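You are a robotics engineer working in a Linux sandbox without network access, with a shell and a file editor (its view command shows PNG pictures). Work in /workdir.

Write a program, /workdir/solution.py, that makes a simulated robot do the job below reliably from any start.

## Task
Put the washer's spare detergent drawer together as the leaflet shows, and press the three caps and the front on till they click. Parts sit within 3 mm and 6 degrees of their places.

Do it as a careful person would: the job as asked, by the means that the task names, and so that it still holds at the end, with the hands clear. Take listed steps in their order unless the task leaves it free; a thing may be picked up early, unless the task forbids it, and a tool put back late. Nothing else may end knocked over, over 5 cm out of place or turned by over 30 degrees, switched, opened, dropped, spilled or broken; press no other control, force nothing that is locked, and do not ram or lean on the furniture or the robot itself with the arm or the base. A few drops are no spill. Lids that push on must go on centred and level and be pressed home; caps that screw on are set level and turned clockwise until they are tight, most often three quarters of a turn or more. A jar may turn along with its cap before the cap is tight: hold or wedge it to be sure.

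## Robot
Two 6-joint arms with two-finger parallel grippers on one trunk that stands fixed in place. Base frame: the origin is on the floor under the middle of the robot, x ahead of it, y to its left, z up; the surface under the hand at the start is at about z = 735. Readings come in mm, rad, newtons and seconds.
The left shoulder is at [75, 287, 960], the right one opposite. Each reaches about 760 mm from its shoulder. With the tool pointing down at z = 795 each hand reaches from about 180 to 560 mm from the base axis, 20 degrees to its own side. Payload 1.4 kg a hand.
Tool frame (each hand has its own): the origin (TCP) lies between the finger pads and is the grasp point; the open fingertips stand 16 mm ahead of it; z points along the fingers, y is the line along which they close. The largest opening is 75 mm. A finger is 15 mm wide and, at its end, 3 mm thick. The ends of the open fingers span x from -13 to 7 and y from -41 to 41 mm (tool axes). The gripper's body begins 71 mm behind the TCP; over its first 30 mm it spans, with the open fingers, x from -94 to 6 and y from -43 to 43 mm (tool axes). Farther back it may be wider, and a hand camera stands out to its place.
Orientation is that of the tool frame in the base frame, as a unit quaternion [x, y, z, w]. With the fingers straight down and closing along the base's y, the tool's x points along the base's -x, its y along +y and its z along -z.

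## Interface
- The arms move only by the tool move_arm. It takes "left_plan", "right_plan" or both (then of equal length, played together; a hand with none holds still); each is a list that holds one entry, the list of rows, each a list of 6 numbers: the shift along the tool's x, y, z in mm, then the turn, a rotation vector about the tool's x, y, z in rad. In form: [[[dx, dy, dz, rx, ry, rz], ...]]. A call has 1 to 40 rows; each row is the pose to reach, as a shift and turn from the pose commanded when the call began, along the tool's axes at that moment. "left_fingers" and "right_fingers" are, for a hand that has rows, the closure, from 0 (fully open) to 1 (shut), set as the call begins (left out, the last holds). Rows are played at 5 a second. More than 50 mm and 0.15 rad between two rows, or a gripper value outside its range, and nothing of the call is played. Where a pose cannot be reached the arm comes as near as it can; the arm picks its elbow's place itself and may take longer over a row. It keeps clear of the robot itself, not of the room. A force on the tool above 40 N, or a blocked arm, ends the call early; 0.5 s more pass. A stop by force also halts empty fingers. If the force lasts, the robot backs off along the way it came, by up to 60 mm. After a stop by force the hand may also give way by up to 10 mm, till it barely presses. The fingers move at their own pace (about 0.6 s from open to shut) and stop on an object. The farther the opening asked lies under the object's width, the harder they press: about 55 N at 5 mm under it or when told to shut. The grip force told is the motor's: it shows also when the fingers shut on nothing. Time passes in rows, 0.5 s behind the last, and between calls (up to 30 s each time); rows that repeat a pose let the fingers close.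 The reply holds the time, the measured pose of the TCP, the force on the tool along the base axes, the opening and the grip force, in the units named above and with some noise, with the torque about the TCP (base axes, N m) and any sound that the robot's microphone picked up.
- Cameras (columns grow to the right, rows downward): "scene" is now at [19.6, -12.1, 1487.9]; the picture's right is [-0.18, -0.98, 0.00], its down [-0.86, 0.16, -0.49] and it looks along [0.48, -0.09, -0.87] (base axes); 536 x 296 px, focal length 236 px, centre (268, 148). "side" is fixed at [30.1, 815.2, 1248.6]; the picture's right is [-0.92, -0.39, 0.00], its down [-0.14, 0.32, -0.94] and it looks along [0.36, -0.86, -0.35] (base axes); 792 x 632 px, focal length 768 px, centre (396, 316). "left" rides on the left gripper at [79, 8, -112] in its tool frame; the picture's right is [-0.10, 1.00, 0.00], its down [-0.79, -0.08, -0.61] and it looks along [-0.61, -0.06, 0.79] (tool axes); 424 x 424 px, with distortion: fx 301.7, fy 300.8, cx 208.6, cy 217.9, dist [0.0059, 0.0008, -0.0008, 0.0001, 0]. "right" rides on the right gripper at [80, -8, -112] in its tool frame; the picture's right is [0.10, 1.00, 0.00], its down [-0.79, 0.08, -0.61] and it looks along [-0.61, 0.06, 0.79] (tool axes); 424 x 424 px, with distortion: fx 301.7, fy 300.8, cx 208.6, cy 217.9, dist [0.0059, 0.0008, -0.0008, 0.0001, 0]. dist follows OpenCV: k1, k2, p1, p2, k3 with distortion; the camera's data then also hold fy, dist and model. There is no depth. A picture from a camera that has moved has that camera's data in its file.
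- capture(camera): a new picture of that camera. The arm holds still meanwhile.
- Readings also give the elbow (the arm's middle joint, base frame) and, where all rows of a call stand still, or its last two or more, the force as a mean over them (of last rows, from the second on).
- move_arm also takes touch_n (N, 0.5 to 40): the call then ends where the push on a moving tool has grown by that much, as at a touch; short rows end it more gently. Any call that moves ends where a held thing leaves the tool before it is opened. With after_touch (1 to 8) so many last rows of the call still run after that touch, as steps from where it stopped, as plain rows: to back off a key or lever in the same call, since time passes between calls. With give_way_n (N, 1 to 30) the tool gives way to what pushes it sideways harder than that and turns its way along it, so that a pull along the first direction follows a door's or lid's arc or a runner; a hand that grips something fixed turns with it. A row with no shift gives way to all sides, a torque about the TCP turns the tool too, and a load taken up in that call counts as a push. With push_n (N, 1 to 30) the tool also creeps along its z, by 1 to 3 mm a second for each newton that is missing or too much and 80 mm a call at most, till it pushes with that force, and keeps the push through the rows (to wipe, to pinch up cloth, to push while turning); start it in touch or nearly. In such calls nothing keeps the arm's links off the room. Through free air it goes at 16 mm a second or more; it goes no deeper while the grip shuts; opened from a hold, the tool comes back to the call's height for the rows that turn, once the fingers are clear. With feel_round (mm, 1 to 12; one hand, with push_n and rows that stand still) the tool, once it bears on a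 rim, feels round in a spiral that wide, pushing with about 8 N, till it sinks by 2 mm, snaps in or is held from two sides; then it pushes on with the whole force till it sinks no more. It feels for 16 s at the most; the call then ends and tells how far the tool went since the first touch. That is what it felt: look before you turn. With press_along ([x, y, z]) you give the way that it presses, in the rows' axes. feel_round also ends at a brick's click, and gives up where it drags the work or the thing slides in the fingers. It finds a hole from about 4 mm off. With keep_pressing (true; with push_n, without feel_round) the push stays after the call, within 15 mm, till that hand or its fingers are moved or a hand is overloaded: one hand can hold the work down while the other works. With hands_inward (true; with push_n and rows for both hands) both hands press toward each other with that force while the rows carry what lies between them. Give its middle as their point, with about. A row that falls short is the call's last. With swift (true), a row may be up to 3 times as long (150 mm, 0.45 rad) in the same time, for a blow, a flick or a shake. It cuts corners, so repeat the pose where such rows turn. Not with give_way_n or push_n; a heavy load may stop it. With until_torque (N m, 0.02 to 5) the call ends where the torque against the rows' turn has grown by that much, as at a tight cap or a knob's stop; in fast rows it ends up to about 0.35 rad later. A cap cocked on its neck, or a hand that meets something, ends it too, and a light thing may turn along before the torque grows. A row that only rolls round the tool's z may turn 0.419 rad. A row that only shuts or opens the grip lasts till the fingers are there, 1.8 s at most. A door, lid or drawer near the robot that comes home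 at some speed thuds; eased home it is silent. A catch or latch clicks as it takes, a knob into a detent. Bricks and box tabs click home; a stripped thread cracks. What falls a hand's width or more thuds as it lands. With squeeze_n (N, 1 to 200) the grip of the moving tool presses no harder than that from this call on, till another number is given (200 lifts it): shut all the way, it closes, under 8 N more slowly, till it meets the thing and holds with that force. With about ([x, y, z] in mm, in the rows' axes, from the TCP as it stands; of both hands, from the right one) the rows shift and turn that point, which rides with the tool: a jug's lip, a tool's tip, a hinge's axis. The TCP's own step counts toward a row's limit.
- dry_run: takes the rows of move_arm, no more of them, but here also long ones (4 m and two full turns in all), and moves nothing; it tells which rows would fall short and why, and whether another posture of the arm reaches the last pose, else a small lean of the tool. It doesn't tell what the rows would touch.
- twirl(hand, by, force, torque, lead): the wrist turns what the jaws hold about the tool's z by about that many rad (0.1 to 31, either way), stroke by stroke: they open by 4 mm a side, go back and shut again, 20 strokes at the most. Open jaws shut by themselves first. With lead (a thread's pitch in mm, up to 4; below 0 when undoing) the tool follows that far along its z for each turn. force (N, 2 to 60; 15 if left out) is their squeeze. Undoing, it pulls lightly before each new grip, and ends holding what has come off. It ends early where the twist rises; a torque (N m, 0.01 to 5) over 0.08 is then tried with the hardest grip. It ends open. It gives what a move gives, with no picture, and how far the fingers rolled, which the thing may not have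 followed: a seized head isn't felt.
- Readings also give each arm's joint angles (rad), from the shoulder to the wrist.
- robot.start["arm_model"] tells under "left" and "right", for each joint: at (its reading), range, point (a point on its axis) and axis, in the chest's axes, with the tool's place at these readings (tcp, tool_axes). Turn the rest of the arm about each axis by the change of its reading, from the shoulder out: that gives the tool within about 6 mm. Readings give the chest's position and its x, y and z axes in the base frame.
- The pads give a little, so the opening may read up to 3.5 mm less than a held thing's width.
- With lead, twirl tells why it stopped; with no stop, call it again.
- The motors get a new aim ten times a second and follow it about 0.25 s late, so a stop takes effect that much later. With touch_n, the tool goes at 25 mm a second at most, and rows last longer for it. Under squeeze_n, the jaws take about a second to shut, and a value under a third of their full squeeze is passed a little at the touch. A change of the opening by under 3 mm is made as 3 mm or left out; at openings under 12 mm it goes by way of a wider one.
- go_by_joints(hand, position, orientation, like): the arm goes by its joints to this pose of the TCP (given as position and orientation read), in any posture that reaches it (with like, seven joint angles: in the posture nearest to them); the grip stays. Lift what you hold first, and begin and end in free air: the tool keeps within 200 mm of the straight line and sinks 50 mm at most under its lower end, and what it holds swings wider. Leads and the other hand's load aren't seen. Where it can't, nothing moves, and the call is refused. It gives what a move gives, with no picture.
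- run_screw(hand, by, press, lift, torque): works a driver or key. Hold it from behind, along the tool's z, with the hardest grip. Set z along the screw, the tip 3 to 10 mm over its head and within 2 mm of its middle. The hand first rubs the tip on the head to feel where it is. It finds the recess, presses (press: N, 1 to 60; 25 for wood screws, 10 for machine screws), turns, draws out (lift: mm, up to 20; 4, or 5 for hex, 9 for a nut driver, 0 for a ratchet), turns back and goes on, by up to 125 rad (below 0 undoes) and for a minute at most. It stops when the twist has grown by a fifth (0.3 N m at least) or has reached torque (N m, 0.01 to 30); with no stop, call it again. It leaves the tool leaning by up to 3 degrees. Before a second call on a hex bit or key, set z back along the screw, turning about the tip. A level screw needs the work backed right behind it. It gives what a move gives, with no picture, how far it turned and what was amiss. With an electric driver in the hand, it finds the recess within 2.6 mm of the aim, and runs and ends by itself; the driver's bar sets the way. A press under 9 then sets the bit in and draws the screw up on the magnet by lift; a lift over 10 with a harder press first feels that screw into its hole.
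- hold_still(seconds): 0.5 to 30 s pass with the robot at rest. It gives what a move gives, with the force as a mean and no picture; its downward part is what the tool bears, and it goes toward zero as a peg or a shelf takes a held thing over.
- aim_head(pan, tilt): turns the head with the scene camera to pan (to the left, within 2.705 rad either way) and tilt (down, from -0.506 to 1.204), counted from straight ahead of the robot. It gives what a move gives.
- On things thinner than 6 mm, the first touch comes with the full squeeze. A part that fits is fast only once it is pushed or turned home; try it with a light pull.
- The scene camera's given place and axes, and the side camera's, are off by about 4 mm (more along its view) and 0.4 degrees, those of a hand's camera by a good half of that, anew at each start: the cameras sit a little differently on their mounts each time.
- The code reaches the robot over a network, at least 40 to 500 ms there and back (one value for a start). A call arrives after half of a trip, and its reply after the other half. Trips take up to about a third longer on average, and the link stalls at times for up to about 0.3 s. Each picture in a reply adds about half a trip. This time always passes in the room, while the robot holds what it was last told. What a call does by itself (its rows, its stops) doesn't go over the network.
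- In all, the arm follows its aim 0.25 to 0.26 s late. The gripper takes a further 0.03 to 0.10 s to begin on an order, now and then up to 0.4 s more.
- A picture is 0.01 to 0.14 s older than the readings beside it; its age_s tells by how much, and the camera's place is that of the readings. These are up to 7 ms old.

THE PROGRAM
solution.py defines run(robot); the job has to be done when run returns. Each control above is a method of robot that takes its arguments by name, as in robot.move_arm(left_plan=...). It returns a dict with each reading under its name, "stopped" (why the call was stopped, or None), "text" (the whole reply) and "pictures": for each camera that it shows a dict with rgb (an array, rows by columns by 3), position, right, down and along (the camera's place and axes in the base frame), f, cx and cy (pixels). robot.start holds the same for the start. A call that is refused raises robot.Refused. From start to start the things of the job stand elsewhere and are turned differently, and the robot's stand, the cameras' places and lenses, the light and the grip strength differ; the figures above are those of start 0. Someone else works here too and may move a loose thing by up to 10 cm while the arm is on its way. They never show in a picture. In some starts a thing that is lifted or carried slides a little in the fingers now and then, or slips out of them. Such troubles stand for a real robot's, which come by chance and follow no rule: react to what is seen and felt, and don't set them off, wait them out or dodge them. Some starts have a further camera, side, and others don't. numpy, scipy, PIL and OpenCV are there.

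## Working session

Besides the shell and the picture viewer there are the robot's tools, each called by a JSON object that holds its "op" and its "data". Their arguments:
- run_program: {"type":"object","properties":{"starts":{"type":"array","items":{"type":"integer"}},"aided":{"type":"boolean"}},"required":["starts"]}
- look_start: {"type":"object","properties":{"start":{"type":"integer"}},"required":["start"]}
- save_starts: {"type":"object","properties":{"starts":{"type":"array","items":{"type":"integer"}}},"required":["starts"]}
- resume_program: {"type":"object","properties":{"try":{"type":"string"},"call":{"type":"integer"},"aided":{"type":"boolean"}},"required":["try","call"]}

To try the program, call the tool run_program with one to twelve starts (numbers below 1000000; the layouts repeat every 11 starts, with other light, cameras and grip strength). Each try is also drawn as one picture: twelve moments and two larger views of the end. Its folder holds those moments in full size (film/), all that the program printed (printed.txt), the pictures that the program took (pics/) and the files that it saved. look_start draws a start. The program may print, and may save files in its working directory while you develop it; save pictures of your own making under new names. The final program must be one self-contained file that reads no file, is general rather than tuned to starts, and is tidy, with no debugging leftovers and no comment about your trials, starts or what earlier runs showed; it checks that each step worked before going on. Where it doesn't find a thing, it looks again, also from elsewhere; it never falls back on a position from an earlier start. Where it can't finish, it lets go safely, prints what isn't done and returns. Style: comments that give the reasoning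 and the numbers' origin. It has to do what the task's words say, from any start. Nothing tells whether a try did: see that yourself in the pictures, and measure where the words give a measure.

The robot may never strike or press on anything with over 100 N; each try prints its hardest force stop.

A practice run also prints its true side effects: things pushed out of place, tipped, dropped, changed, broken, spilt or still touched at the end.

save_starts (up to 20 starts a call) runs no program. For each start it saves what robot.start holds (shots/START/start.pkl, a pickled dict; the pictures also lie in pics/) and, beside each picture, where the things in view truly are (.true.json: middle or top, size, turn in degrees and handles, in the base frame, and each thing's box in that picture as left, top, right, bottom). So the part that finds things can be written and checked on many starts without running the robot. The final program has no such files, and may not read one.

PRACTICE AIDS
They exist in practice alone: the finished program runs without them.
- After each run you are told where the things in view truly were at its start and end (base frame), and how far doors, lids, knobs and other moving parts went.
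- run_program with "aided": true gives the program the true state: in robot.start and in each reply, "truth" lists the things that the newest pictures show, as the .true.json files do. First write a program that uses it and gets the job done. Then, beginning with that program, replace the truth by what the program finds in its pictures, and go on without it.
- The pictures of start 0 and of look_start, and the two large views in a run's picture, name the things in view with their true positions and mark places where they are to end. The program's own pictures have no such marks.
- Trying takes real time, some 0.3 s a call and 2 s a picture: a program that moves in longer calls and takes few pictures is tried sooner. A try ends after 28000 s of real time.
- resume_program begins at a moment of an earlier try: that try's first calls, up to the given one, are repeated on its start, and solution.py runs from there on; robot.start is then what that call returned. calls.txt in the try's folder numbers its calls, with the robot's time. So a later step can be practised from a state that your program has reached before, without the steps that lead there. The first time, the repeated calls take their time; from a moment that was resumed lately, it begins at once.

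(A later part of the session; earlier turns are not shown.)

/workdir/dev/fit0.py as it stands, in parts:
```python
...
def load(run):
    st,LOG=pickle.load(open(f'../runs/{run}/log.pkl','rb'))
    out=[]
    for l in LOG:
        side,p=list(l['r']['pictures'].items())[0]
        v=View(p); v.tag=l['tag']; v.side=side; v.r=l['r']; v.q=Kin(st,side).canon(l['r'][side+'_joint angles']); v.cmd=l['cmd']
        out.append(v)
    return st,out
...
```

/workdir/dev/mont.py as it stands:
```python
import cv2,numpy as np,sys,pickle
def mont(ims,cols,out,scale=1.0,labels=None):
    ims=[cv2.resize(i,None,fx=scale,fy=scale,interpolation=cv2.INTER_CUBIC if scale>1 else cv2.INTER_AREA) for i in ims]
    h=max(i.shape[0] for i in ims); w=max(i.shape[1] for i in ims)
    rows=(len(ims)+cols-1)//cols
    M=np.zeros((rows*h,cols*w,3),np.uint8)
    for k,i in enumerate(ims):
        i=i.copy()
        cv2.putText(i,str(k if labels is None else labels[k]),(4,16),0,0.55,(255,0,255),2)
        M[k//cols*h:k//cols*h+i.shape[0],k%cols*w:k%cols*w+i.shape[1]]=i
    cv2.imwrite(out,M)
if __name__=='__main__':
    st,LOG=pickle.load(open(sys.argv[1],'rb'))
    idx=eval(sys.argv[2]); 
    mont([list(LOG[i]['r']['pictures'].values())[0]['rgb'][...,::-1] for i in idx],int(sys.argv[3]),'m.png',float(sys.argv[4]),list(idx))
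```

{"op": "run_program", "data": {"starts": [0,1,2,3,15,5,6,7,8,9,10,12], "aided": true}}

```text
start 0: the program ran to its end; ended at 133 s after 70 calls; force stops 0; side effects: none; picture: runs/008_start0/film.png
truly, at the start (base frame, mm): detergent drawer shell middle [445.0, -33.0, 762.0], turned -81.0 degrees; divider middle [454.0, -320.0, 772.0], turned -81.0 degrees; divider middle [463.0, -380.0, 772.0], turned -81.0 degrees; green insert middle [433.0, 139.0, 767.0], turned -148.0 degrees; yellow insert middle [373.0, 229.0, 767.0], turned -90.0 degrees; blue insert middle [556.0, 261.0, 766.0], turned 158.0 degrees; green siphon cap middle [533.0, -504.0, 745.0], turned -20.0 degrees; yellow siphon cap middle [542.0, -306.0, 765.0], turned -81.0 degrees; blue siphon cap middle [459.0, 267.0, 765.0], turned -81.0 degrees; drawer front middle [511.0, -208.0, 761.0], turned -79.0 degrees; washer drawer parts board middle [476.0, -39.0, 745.0], turned -81.0 degrees
truly, at the end (base frame, mm): detergent drawer shell middle [445.0, -33.0, 762.0], turned -81.0 degrees; divider middle [454.0, -320.0, 772.0], turned -81.0 degrees; divider middle [463.0, -380.0, 772.0], turned -81.0 degrees; green insert middle [433.0, 139.0, 767.0], turned -148.0 degrees; yellow insert middle [373.0, 229.0, 767.0], turned -90.0 degrees; blue insert middle [556.0, 261.0, 766.0], turned 158.0 degrees; green siphon cap middle [533.0, -504.0, 745.0], turned -20.0 degrees; yellow siphon cap middle [542.0, -306.0, 765.0], turned -81.0 degrees; blue siphon cap middle [459.0, 267.0, 765.0], turned -81.0 degrees; drawer front middle [511.0, -208.0, 761.0], turned -79.0 degrees

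start 1: the program ran to its end; ended at 118 s after 70 calls; force stops 0; side effects: none; picture: runs/008_start1/film.png
truly, at the start (base frame, mm): detergent drawer shell middle [515.0, -128.0, 762.0], turned -90.0 degrees; divider middle [480.0, -413.0, 772.0], turned -90.0 degrees; divider middle [480.0, -473.0, 772.0], turned -90.0 degrees; green insert middle [371.0, -233.0, 758.0], turned 152.0 degrees; yellow insert middle [562.0, 63.0, 767.0], turned -32.0 degrees; blue insert middle [659.0, 74.0, 767.0], turned 2.0 degrees; green siphon cap middle [585.0, -564.0, 745.0], turned -2.0 degrees; yellow siphon cap middle [570.0, -413.0, 765.0], turned -90.0 degrees; blue siphon cap middle [559.0, 168.0, 755.0], turned 62.0 degrees; drawer front middle [513.0, -350.0, 761.0], turned -82.0 degrees; small orange t-shirt middle [551.0, 418.0, 766.0], its own corners (two of the hem, then the upper outer ends) [[519.0, 407.0, 744.0], [545.0, 400.0, 736.0], [609.0, 332.0, 736.0], [524.0, 518.0, 737.0]], the middle of its top edge [595.0, 435.0, 737.0], 21% lying open; small folded t-shirt middle [358.0, 677.0, 766.0], turned -89.0 degrees; small folded t-shirt middle [357.0, 680.0, 745.0], turned -91.0 degrees
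truly, at the end (base frame, mm): detergent drawer shell middle [515.0, -128.0, 762.0], turned -90.0 degrees; divider middle [480.0, -413.0, 772.0], turned -90.0 degrees; divider middle [480.0, -473.0, 772.0], turned -90.0 degrees; green insert middle [371.0, -233.0, 758.0], turned 152.0 degrees; yellow insert middle [562.0, 63.0, 767.0], turned -32.0 degrees; blue insert middle [659.0, 74.0, 767.0], turned 2.0 degrees; green siphon cap middle [585.0, -564.0, 745.0], turned -2.0 degrees; yellow siphon cap middle [570.0, -413.0, 765.0], turned -90.0 degrees; blue siphon cap middle [559.0, 168.0, 755.0], turned 62.0 degrees; drawer front middle [513.0, -350.0, 761.0], turned -82.0 degrees

start 2: the program ran to its end; ended at 129 s after 70 calls; force stops 0; side effects: none; picture: runs/008_start2/film.png
truly, at the start (base frame, mm): detergent drawer shell middle [442.0, 236.0, 762.0], turned -12.0 degrees; divider middle [477.0, -36.0, 772.0], turned -90.0 degrees; divider middle [477.0, -96.0, 772.0], turned -90.0 degrees; green insert middle [485.0, 441.0, 767.0], turned 19.0 degrees; yellow insert middle [433.0, 593.0, 767.0], turned -122.0 degrees; blue insert middle [667.0, 374.0, 765.0], turned -19.0 degrees; green siphon cap middle [552.0, -201.0, 745.0], turned -65.0 degrees; yellow siphon cap middle [567.0, -35.0, 765.0], turned -90.0 degrees; blue siphon cap middle [568.0, 545.0, 765.0], turned -90.0 degrees; drawer front middle [514.0, 39.0, 761.0], turned -128.0 degrees
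truly, at the end (base frame, mm): detergent drawer shell middle [442.0, 236.0, 762.0], turned -12.0 degrees; divider middle [477.0, -36.0, 772.0], turned -90.0 degrees; divider middle [477.0, -96.0, 772.0], turned -90.0 degrees; green insert middle [485.0, 441.0, 767.0], turned 19.0 degrees; yellow insert middle [433.0, 593.0, 767.0], turned -122.0 degrees; blue insert middle [667.0, 374.0, 765.0], turned -19.0 degrees; green siphon cap middle [552.0, -201.0, 745.0], turned -65.0 degrees; yellow siphon cap middle [567.0, -35.0, 765.0], turned -90.0 degrees; blue siphon cap middle [568.0, 545.0, 765.0], turned -90.0 degrees; drawer front middle [514.0, 39.0, 761.0], turned -128.0 degrees

start 3: the program ran to its end; ended at 128 s after 70 calls; force stops 0; side effects: none; picture: runs/008_start3/film.png
truly, at the start (base frame, mm): detergent drawer shell middle [453.0, -54.0, 762.0], turned -86.0 degrees; divider middle [437.0, -341.0, 772.0], turned -86.0 degrees; divider middle [441.0, -400.0, 772.0], turned -86.0 degrees; green insert middle [591.0, 0.0, 767.0], turned 137.0 degrees; yellow insert middle [433.0, 187.0, 767.0], turned 9.0 degrees; blue insert middle [582.0, 206.0, 767.0], turned -144.0 degrees; green siphon cap middle [541.0, -433.0, 755.0], turned -177.0 degrees; yellow siphon cap middle [527.0, -335.0, 765.0], turned -86.0 degrees; blue siphon cap middle [494.0, 244.0, 765.0], turned -86.0 degrees; drawer front middle [467.0, -263.0, 770.0], turned -86.0 degrees; washer drawer parts board middle [484.0, -62.0, 745.0], turned -86.0 degrees
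truly, at the end (base frame, mm): detergent drawer shell middle [453.0, -54.0, 762.0], turned -86.0 degrees; divider middle [437.0, -341.0, 772.0], turned -86.0 degrees; divider middle [441.0, -400.0, 772.0], turned -86.0 degrees; green insert middle [591.0, 0.0, 767.0], turned 137.0 degrees; yellow insert middle [433.0, 187.0, 767.0], turned 9.0 degrees; blue insert middle [582.0, 206.0, 767.0], turned -144.0 degrees; green siphon cap middle [541.0, -433.0, 755.0], turned -177.0 degrees; yellow siphon cap middle [527.0, -335.0, 765.0], turned -86.0 degrees; blue siphon cap middle [494.0, 244.0, 765.0], turned -86.0 degrees; drawer front middle [467.0, -263.0, 770.0], turned -86.0 degrees; small folded t-shirt middle [308.0, 777.0, 766.0], turned -89.0 degrees; small folded t-shirt middle [307.0, 780.0, 745.0], turned -91.0 degrees

start 15: the program ran to its end; ended at 114 s after 70 calls; force stops 0; side effects: none; picture: runs/008_start15/film.png
truly, at the start (base frame, mm): detergent drawer shell middle [456.0, -11.0, 762.0], turned -91.0 degrees; divider middle [415.0, -295.0, 772.0], turned -91.0 degrees; divider middle [414.0, -355.0, 772.0], turned -91.0 degrees; green insert middle [381.0, 210.0, 767.0], turned -14.0 degrees; yellow insert middle [454.0, 390.0, 763.0], turned -106.0 degrees; blue insert middle [600.0, -93.0, 767.0], turned 73.0 degrees; green siphon cap middle [486.0, -369.0, 755.0], turned 89.0 degrees; yellow siphon cap middle [505.0, -297.0, 765.0], turned -91.0 degrees; blue siphon cap middle [523.0, 283.0, 765.0], turned -91.0 degrees; drawer front middle [452.0, -221.0, 770.0], turned -91.0 degrees; small orange t-shirt middle [501.0, 568.0, 766.0], its own corners (two of the hem, then the upper outer ends)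 [[469.0, 557.0, 744.0], [495.0, 550.0, 736.0], [559.0, 482.0, 736.0], [474.0, 668.0, 737.0]], the middle of its top edge [545.0, 585.0, 737.0], 21% lying open; small folded t-shirt middle [308.0, 827.0, 766.0], turned -89.0 degrees
truly, at the end (base frame, mm): detergent drawer shell middle [456.0, -11.0, 762.0], turned -91.0 degrees; divider middle [415.0, -295.0, 772.0], turned -91.0 degrees; divider middle [414.0, -355.0, 772.0], turned -91.0 degrees; green insert middle [381.0, 210.0, 767.0], turned -14.0 degrees; yellow insert middle [454.0, 390.0, 763.0], turned -106.0 degrees; blue insert middle [600.0, -93.0, 767.0], turned 73.0 degrees; green siphon cap middle [486.0, -369.0, 755.0], turned 89.0 degrees; yellow siphon cap middle [505.0, -297.0, 765.0], turned -91.0 degrees; blue siphon cap middle [523.0, 283.0, 765.0], turned -91.0 degrees; drawer front middle [452.0, -221.0, 770.0], turned -91.0 degrees

start 5: the program ran to its end; ended at 133 s after 70 calls; force stops 0; side effects: none; picture: runs/008_start5/film.png
truly, at the start (base frame, mm): detergent drawer shell middle [434.0, 243.0, 762.0], turned -37.0 degrees; divider middle [478.0, -25.0, 772.0], turned -90.0 degrees; divider middle [478.0, -85.0, 772.0], turned -90.0 degrees; green insert middle [671.0, 260.0, 765.0], turned -74.0 degrees; yellow insert middle [398.0, 622.0, 763.0], turned -59.0 degrees; blue insert middle [524.0, 441.0, 767.0], turned 125.0 degrees; green siphon cap middle [568.0, -85.0, 765.0], turned -90.0 degrees; yellow siphon cap middle [568.0, -25.0, 765.0], turned -90.0 degrees; blue siphon cap middle [572.0, 533.0, 755.0], turned -170.0 degrees; drawer front middle [509.0, 53.0, 761.0], turned -94.0 degrees; washer drawer parts board middle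 [543.0, 250.0, 745.0], turned -90.0 degrees
truly, at the end (base frame, mm): detergent drawer shell middle [434.0, 243.0, 762.0], turned -37.0 degrees; divider middle [478.0, -25.0, 772.0], turned -90.0 degrees; divider middle [478.0, -85.0, 772.0], turned -90.0 degrees; green insert middle [671.0, 260.0, 765.0], turned -74.0 degrees; yellow insert middle [398.0, 622.0, 763.0], turned -59.0 degrees; blue insert middle [524.0, 441.0, 767.0], turned 125.0 degrees; green siphon cap middle [568.0, -85.0, 765.0], turned -90.0 degrees; yellow siphon cap middle [568.0, -25.0, 765.0], turned -90.0 degrees; blue siphon cap middle [572.0, 533.0, 755.0], turned -170.0 degrees; drawer front middle [509.0, 53.0, 761.0], turned -94.0 degrees

start 6: the program ran to its end; ended at 122 s after 70 calls; force stops 0; side effects: none; picture: runs/008_start6/film.png
truly, at the start (base frame, mm): detergent drawer shell middle [548.0, 6.0, 762.0], turned 79.0 degrees; divider middle [445.0, -269.0, 772.0], turned -88.0 degrees; divider middle [446.0, -329.0, 772.0], turned -88.0 degrees; green insert middle [627.0, 241.0, 765.0], turned -9.0 degrees; yellow insert middle [542.0, 359.0, 767.0], turned -56.0 degrees; blue insert middle [260.0, 265.0, 758.0], turned 69.0 degrees; green siphon cap middle [536.0, -326.0, 765.0], turned -88.0 degrees; yellow siphon cap middle [518.0, -235.0, 755.0], turned 24.0 degrees; blue siphon cap middle [512.0, 234.0, 755.0], turned -71.0 degrees; drawer front middle [478.0, -193.0, 770.0], turned -88.0 degrees; small orange t-shirt middle [501.0, 568.0, 766.0], its own corners (two of the hem, then the upper outer ends) [[469.0, 557.0, 744.0], [495.0, 550.0, 736.0], [559.0, 482.0, 736.0], [474.0, 668.0, 737.0]], the middle of its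 top edge [545.0, 585.0, 737.0], 21% lying open; small folded t-shirt middle [308.0, 827.0, 766.0], turned -89.0 degrees; small folded t-shirt middle [307.0, 830.0, 745.0], turned -91.0 degrees
truly, at the end (base frame, mm): detergent drawer shell middle [548.0, 6.0, 762.0], turned 79.0 degrees; divider middle [445.0, -269.0, 772.0], turned -88.0 degrees; divider middle [446.0, -329.0, 772.0], turned -88.0 degrees; green insert middle [627.0, 241.0, 765.0], turned -9.0 degrees; yellow insert middle [542.0, 359.0, 767.0], turned -56.0 degrees; blue insert middle [260.0, 265.0, 758.0], turned 69.0 degrees; green siphon cap middle [536.0, -326.0, 765.0], turned -88.0 degrees; yellow siphon cap middle [518.0, -235.0, 755.0], turned 24.0 degrees; blue siphon cap middle [512.0, 234.0, 755.0], turned -71.0 degrees; drawer front middle [478.0, -193.0, 770.0], turned -88.0 degrees

start 7: the program ran to its end; ended at 136 s after 70 calls; force stops 0; side effects: none; picture: runs/008_start7/film.png
truly, at the start (base frame, mm): detergent drawer shell middle [504.0, 154.0, 762.0], turned -9.0 degrees; divider middle [498.0, -124.0, 772.0], turned -87.0 degrees; divider middle [501.0, -184.0, 772.0], turned -87.0 degrees; green insert middle [636.0, 313.0, 767.0], turned 71.0 degrees; yellow insert middle [461.0, 503.0, 767.0], turned -175.0 degrees; blue insert middle [641.0, 469.0, 767.0], turned 92.0 degrees; green siphon cap middle [590.0, -288.0, 745.0], turned -85.0 degrees; yellow siphon cap middle [588.0, -120.0, 765.0], turned -87.0 degrees; blue siphon cap middle [553.0, 379.0, 755.0], turned 132.0 degrees; drawer front middle [530.0, -47.0, 770.0], turned -87.0 degrees; washer drawer parts board middle [550.0, 154.0, 745.0], turned -87.0 degrees
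truly, at the end (base frame, mm): detergent drawer shell middle [504.0, 154.0, 762.0], turned -9.0 degrees; divider middle [498.0, -124.0, 772.0], turned -87.0 degrees; divider middle [501.0, -184.0, 772.0], turned -87.0 degrees; green insert middle [636.0, 313.0, 767.0], turned 71.0 degrees; yellow insert middle [461.0, 503.0, 767.0], turned -175.0 degrees; blue insert middle [641.0, 469.0, 767.0], turned 92.0 degrees; green siphon cap middle [590.0, -288.0, 745.0], turned -85.0 degrees; yellow siphon cap middle [588.0, -120.0, 765.0], turned -87.0 degrees; blue siphon cap middle [553.0, 379.0, 755.0], turned 132.0 degrees; drawer front middle [530.0, -47.0, 770.0], turned -87.0 degrees

start 8: the program ran to its end; ended at 142 s after 70 calls; force stops 0; side effects: none; picture: runs/008_start8/film.png
truly, at the start (base frame, mm): detergent drawer shell middle [588.0, 43.0, 762.0], turned 74.0 degrees; divider middle [487.0, -229.0, 772.0], turned -92.0 degrees; divider middle [485.0, -289.0, 772.0], turned -92.0 degrees; green insert middle [370.0, 200.0, 758.0], turned -175.0 degrees; yellow insert middle [324.0, 374.0, 758.0], turned -162.0 degrees; blue insert middle [521.0, 442.0, 764.0], turned -82.0 degrees; green siphon cap middle [573.0, -359.0, 745.0], turned -168.0 degrees; yellow siphon cap middle [577.0, -231.0, 765.0], turned -92.0 degrees; blue siphon cap middle [596.0, 293.0, 755.0], turned 90.0 degrees; drawer front middle [524.0, -155.0, 770.0], turned -92.0 degrees; washer drawer parts board middle [560.0, 44.0, 745.0], turned -92.0 degrees
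truly, at the end (base frame, mm): detergent drawer shell middle [588.0, 43.0, 762.0], turned 74.0 degrees; divider middle [487.0, -229.0, 772.0], turned -92.0 degrees; divider middle [485.0, -289.0, 772.0], turned -92.0 degrees; green insert middle [370.0, 200.0, 758.0], turned -175.0 degrees; yellow insert middle [324.0, 374.0, 758.0], turned -162.0 degrees; blue insert middle [521.0, 442.0, 764.0], turned -82.0 degrees; green siphon cap middle [573.0, -359.0, 745.0], turned -168.0 degrees; yellow siphon cap middle [577.0, -231.0, 765.0], turned -92.0 degrees; blue siphon cap middle [596.0, 293.0, 755.0], turned 90.0 degrees; drawer front middle [524.0, -155.0, 770.0], turned -92.0 degrees

start 9: the program ran to its end; ended at 122 s after 70 calls; force stops 0; side effects: none; picture: runs/008_start9/film.png
truly, at the start (base frame, mm): detergent drawer shell middle [578.0, 38.0, 762.0], turned 5.0 degrees; divider middle [478.0, -225.0, 772.0], turned -90.0 degrees; divider middle [478.0, -285.0, 772.0], turned -90.0 degrees; green insert middle [393.0, 144.0, 763.0], turned 19.0 degrees; yellow insert middle [342.0, 412.0, 758.0], turned -122.0 degrees; blue insert middle [261.0, 156.0, 758.0], turned -48.0 degrees; green siphon cap middle [578.0, -298.0, 755.0], turned 24.0 degrees; yellow siphon cap middle [568.0, -225.0, 765.0], turned -90.0 degrees; blue siphon cap middle [591.0, 315.0, 754.0], turned 60.0 degrees; drawer front middle [543.0, -125.0, 761.0], turned -36.0 degrees; washer drawer parts board middle [543.0, 50.0, 745.0], turned -90.0 degrees
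truly, at the end (base frame, mm): detergent drawer shell middle [578.0, 38.0, 762.0], turned 5.0 degrees; divider middle [478.0, -225.0, 772.0], turned -90.0 degrees; divider middle [478.0, -285.0, 772.0], turned -90.0 degrees; green insert middle [393.0, 144.0, 763.0], turned 19.0 degrees; yellow insert middle [342.0, 412.0, 758.0], turned -122.0 degrees; blue insert middle [261.0, 156.0, 758.0], turned -48.0 degrees; green siphon cap middle [578.0, -298.0, 755.0], turned 24.0 degrees; yellow siphon cap middle [568.0, -225.0, 765.0], turned -90.0 degrees; blue siphon cap middle [591.0, 315.0, 754.0], turned 60.0 degrees; drawer front middle [543.0, -125.0, 761.0], turned -36.0 degrees

start 10: the program ran to its end; ended at 111 s after 70 calls; force stops 0; side effects: none; picture: runs/008_start10/film.png
truly, at the start (base frame, mm): detergent drawer shell middle [588.0, 40.0, 762.0], turned 3.0 degrees; divider middle [470.0, -214.0, 772.0], turned -93.0 degrees; divider middle [466.0, -274.0, 772.0], turned -93.0 degrees; green insert middle [511.0, 259.0, 767.0], turned 2.0 degrees; yellow insert middle [552.0, 431.0, 767.0], turned 178.0 degrees; blue insert middle [668.0, 239.0, 767.0], turned -76.0 degrees; green siphon cap middle [545.0, -304.0, 755.0], turned 88.0 degrees; yellow siphon cap middle [559.0, -219.0, 765.0], turned -93.0 degrees; blue siphon cap middle [590.0, 271.0, 755.0], turned -29.0 degrees; drawer front middle [498.0, -141.0, 761.0], turned -68.0 degrees; washer drawer parts board middle [550.0, 57.0, 745.0], turned -93.0 degrees
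truly, at the end (base frame, mm): detergent drawer shell middle [588.0, 40.0, 762.0], turned 3.0 degrees; divider middle [470.0, -214.0, 772.0], turned -93.0 degrees; divider middle [466.0, -274.0, 772.0], turned -93.0 degrees; green insert middle [511.0, 259.0, 767.0], turned 2.0 degrees; yellow insert middle [552.0, 431.0, 767.0], turned 178.0 degrees; blue insert middle [668.0, 239.0, 767.0], turned -76.0 degrees; green siphon cap middle [545.0, -304.0, 755.0], turned 88.0 degrees; yellow siphon cap middle [559.0, -219.0, 765.0], turned -93.0 degrees; blue siphon cap middle [590.0, 271.0, 755.0], turned -29.0 degrees; drawer front middle [498.0, -141.0, 761.0], turned -68.0 degrees

start 12: the program ran to its end; ended at 130 s after 70 calls; force stops 0; side effects: none; picture: runs/008_start12/film.png
truly, at the start (base frame, mm): detergent drawer shell middle [515.0, -128.0, 762.0], turned -90.0 degrees; divider middle [480.0, -413.0, 772.0], turned -90.0 degrees; divider middle [480.0, -473.0, 772.0], turned -90.0 degrees; green insert middle [371.0, -233.0, 758.0], turned 152.0 degrees; yellow insert middle [562.0, 63.0, 767.0], turned -32.0 degrees; blue insert middle [659.0, 74.0, 767.0], turned 2.0 degrees; green siphon cap middle [585.0, -564.0, 745.0], turned -2.0 degrees; yellow siphon cap middle [570.0, -413.0, 765.0], turned -90.0 degrees; blue siphon cap middle [559.0, 168.0, 755.0], turned 62.0 degrees; drawer front middle [513.0, -350.0, 761.0], turned -82.0 degrees; small orange t-shirt middle [551.0, 418.0, 766.0], its own corners (two of the hem, then the upper outer ends) [[519.0, 407.0, 744.0], [545.0, 400.0, 736.0], [609.0, 332.0, 736.0], [524.0, 518.0, 737.0]], the middle of its top edge [595.0, 435.0, 737.0], 21% lying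 open; small folded t-shirt middle [358.0, 677.0, 766.0], turned -89.0 degrees; small folded t-shirt middle [357.0, 680.0, 745.0], turned -91.0 degrees
truly, at the end (base frame, mm): detergent drawer shell middle [515.0, -128.0, 762.0], turned -90.0 degrees; divider middle [480.0, -413.0, 772.0], turned -90.0 degrees; divider middle [480.0, -473.0, 772.0], turned -90.0 degrees; green insert middle [371.0, -233.0, 758.0], turned 152.0 degrees; yellow insert middle [562.0, 63.0, 767.0], turned -32.0 degrees; blue insert middle [659.0, 74.0, 767.0], turned 2.0 degrees; green siphon cap middle [585.0, -564.0, 745.0], turned -2.0 degrees; yellow siphon cap middle [570.0, -413.0, 765.0], turned -90.0 degrees; blue siphon cap middle [559.0, 168.0, 755.0], turned 62.0 degrees; drawer front middle [513.0, -350.0, 761.0], turned -82.0 degrees; small folded t-shirt middle [358.0, 677.0, 766.0], turned -89.0 degrees; small folded t-shirt middle [357.0, 680.0, 745.0], turned -91.0 degrees
```

```bash
cd /workdir; du -sh runs/008_start0; cat runs/008*/printed.txt | head; cat > dev/data.py <<'E'
import pickle,sys,cv2,numpy as np
sys.path.insert(0,'/workdir/dev')
from mont import mont
STARTS=[0,1,2,3,15,5,6,7,8,9,10,12]
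def data(s): return pickle.load(open(f'/workdir/runs/008_start{s}/log.pkl','rb'))
E
cd dev; python3 - <<'E'
from data import *
ims=[]
for s in STARTS:
    st,tr,LOG,cams=data(s); ims.append(LOG[0]['pic']['rgb'][...,::-1])
mont(ims,3,'../m.png',1.2,STARTS)
ims=[];lab=[]
for s in STARTS:
    st,tr,LOG,cams=data(s)
    for n in('front','divider','cap'):
        l=[l for l in LOG if n in l['tag']][0]; ims.append(l['pic']['rgb'][:300,40:380,::-1]); lab.append(s)
mont(ims,6,'../y.png',0.95,lab)
E
```

```text
31M	runs/008_start0
```

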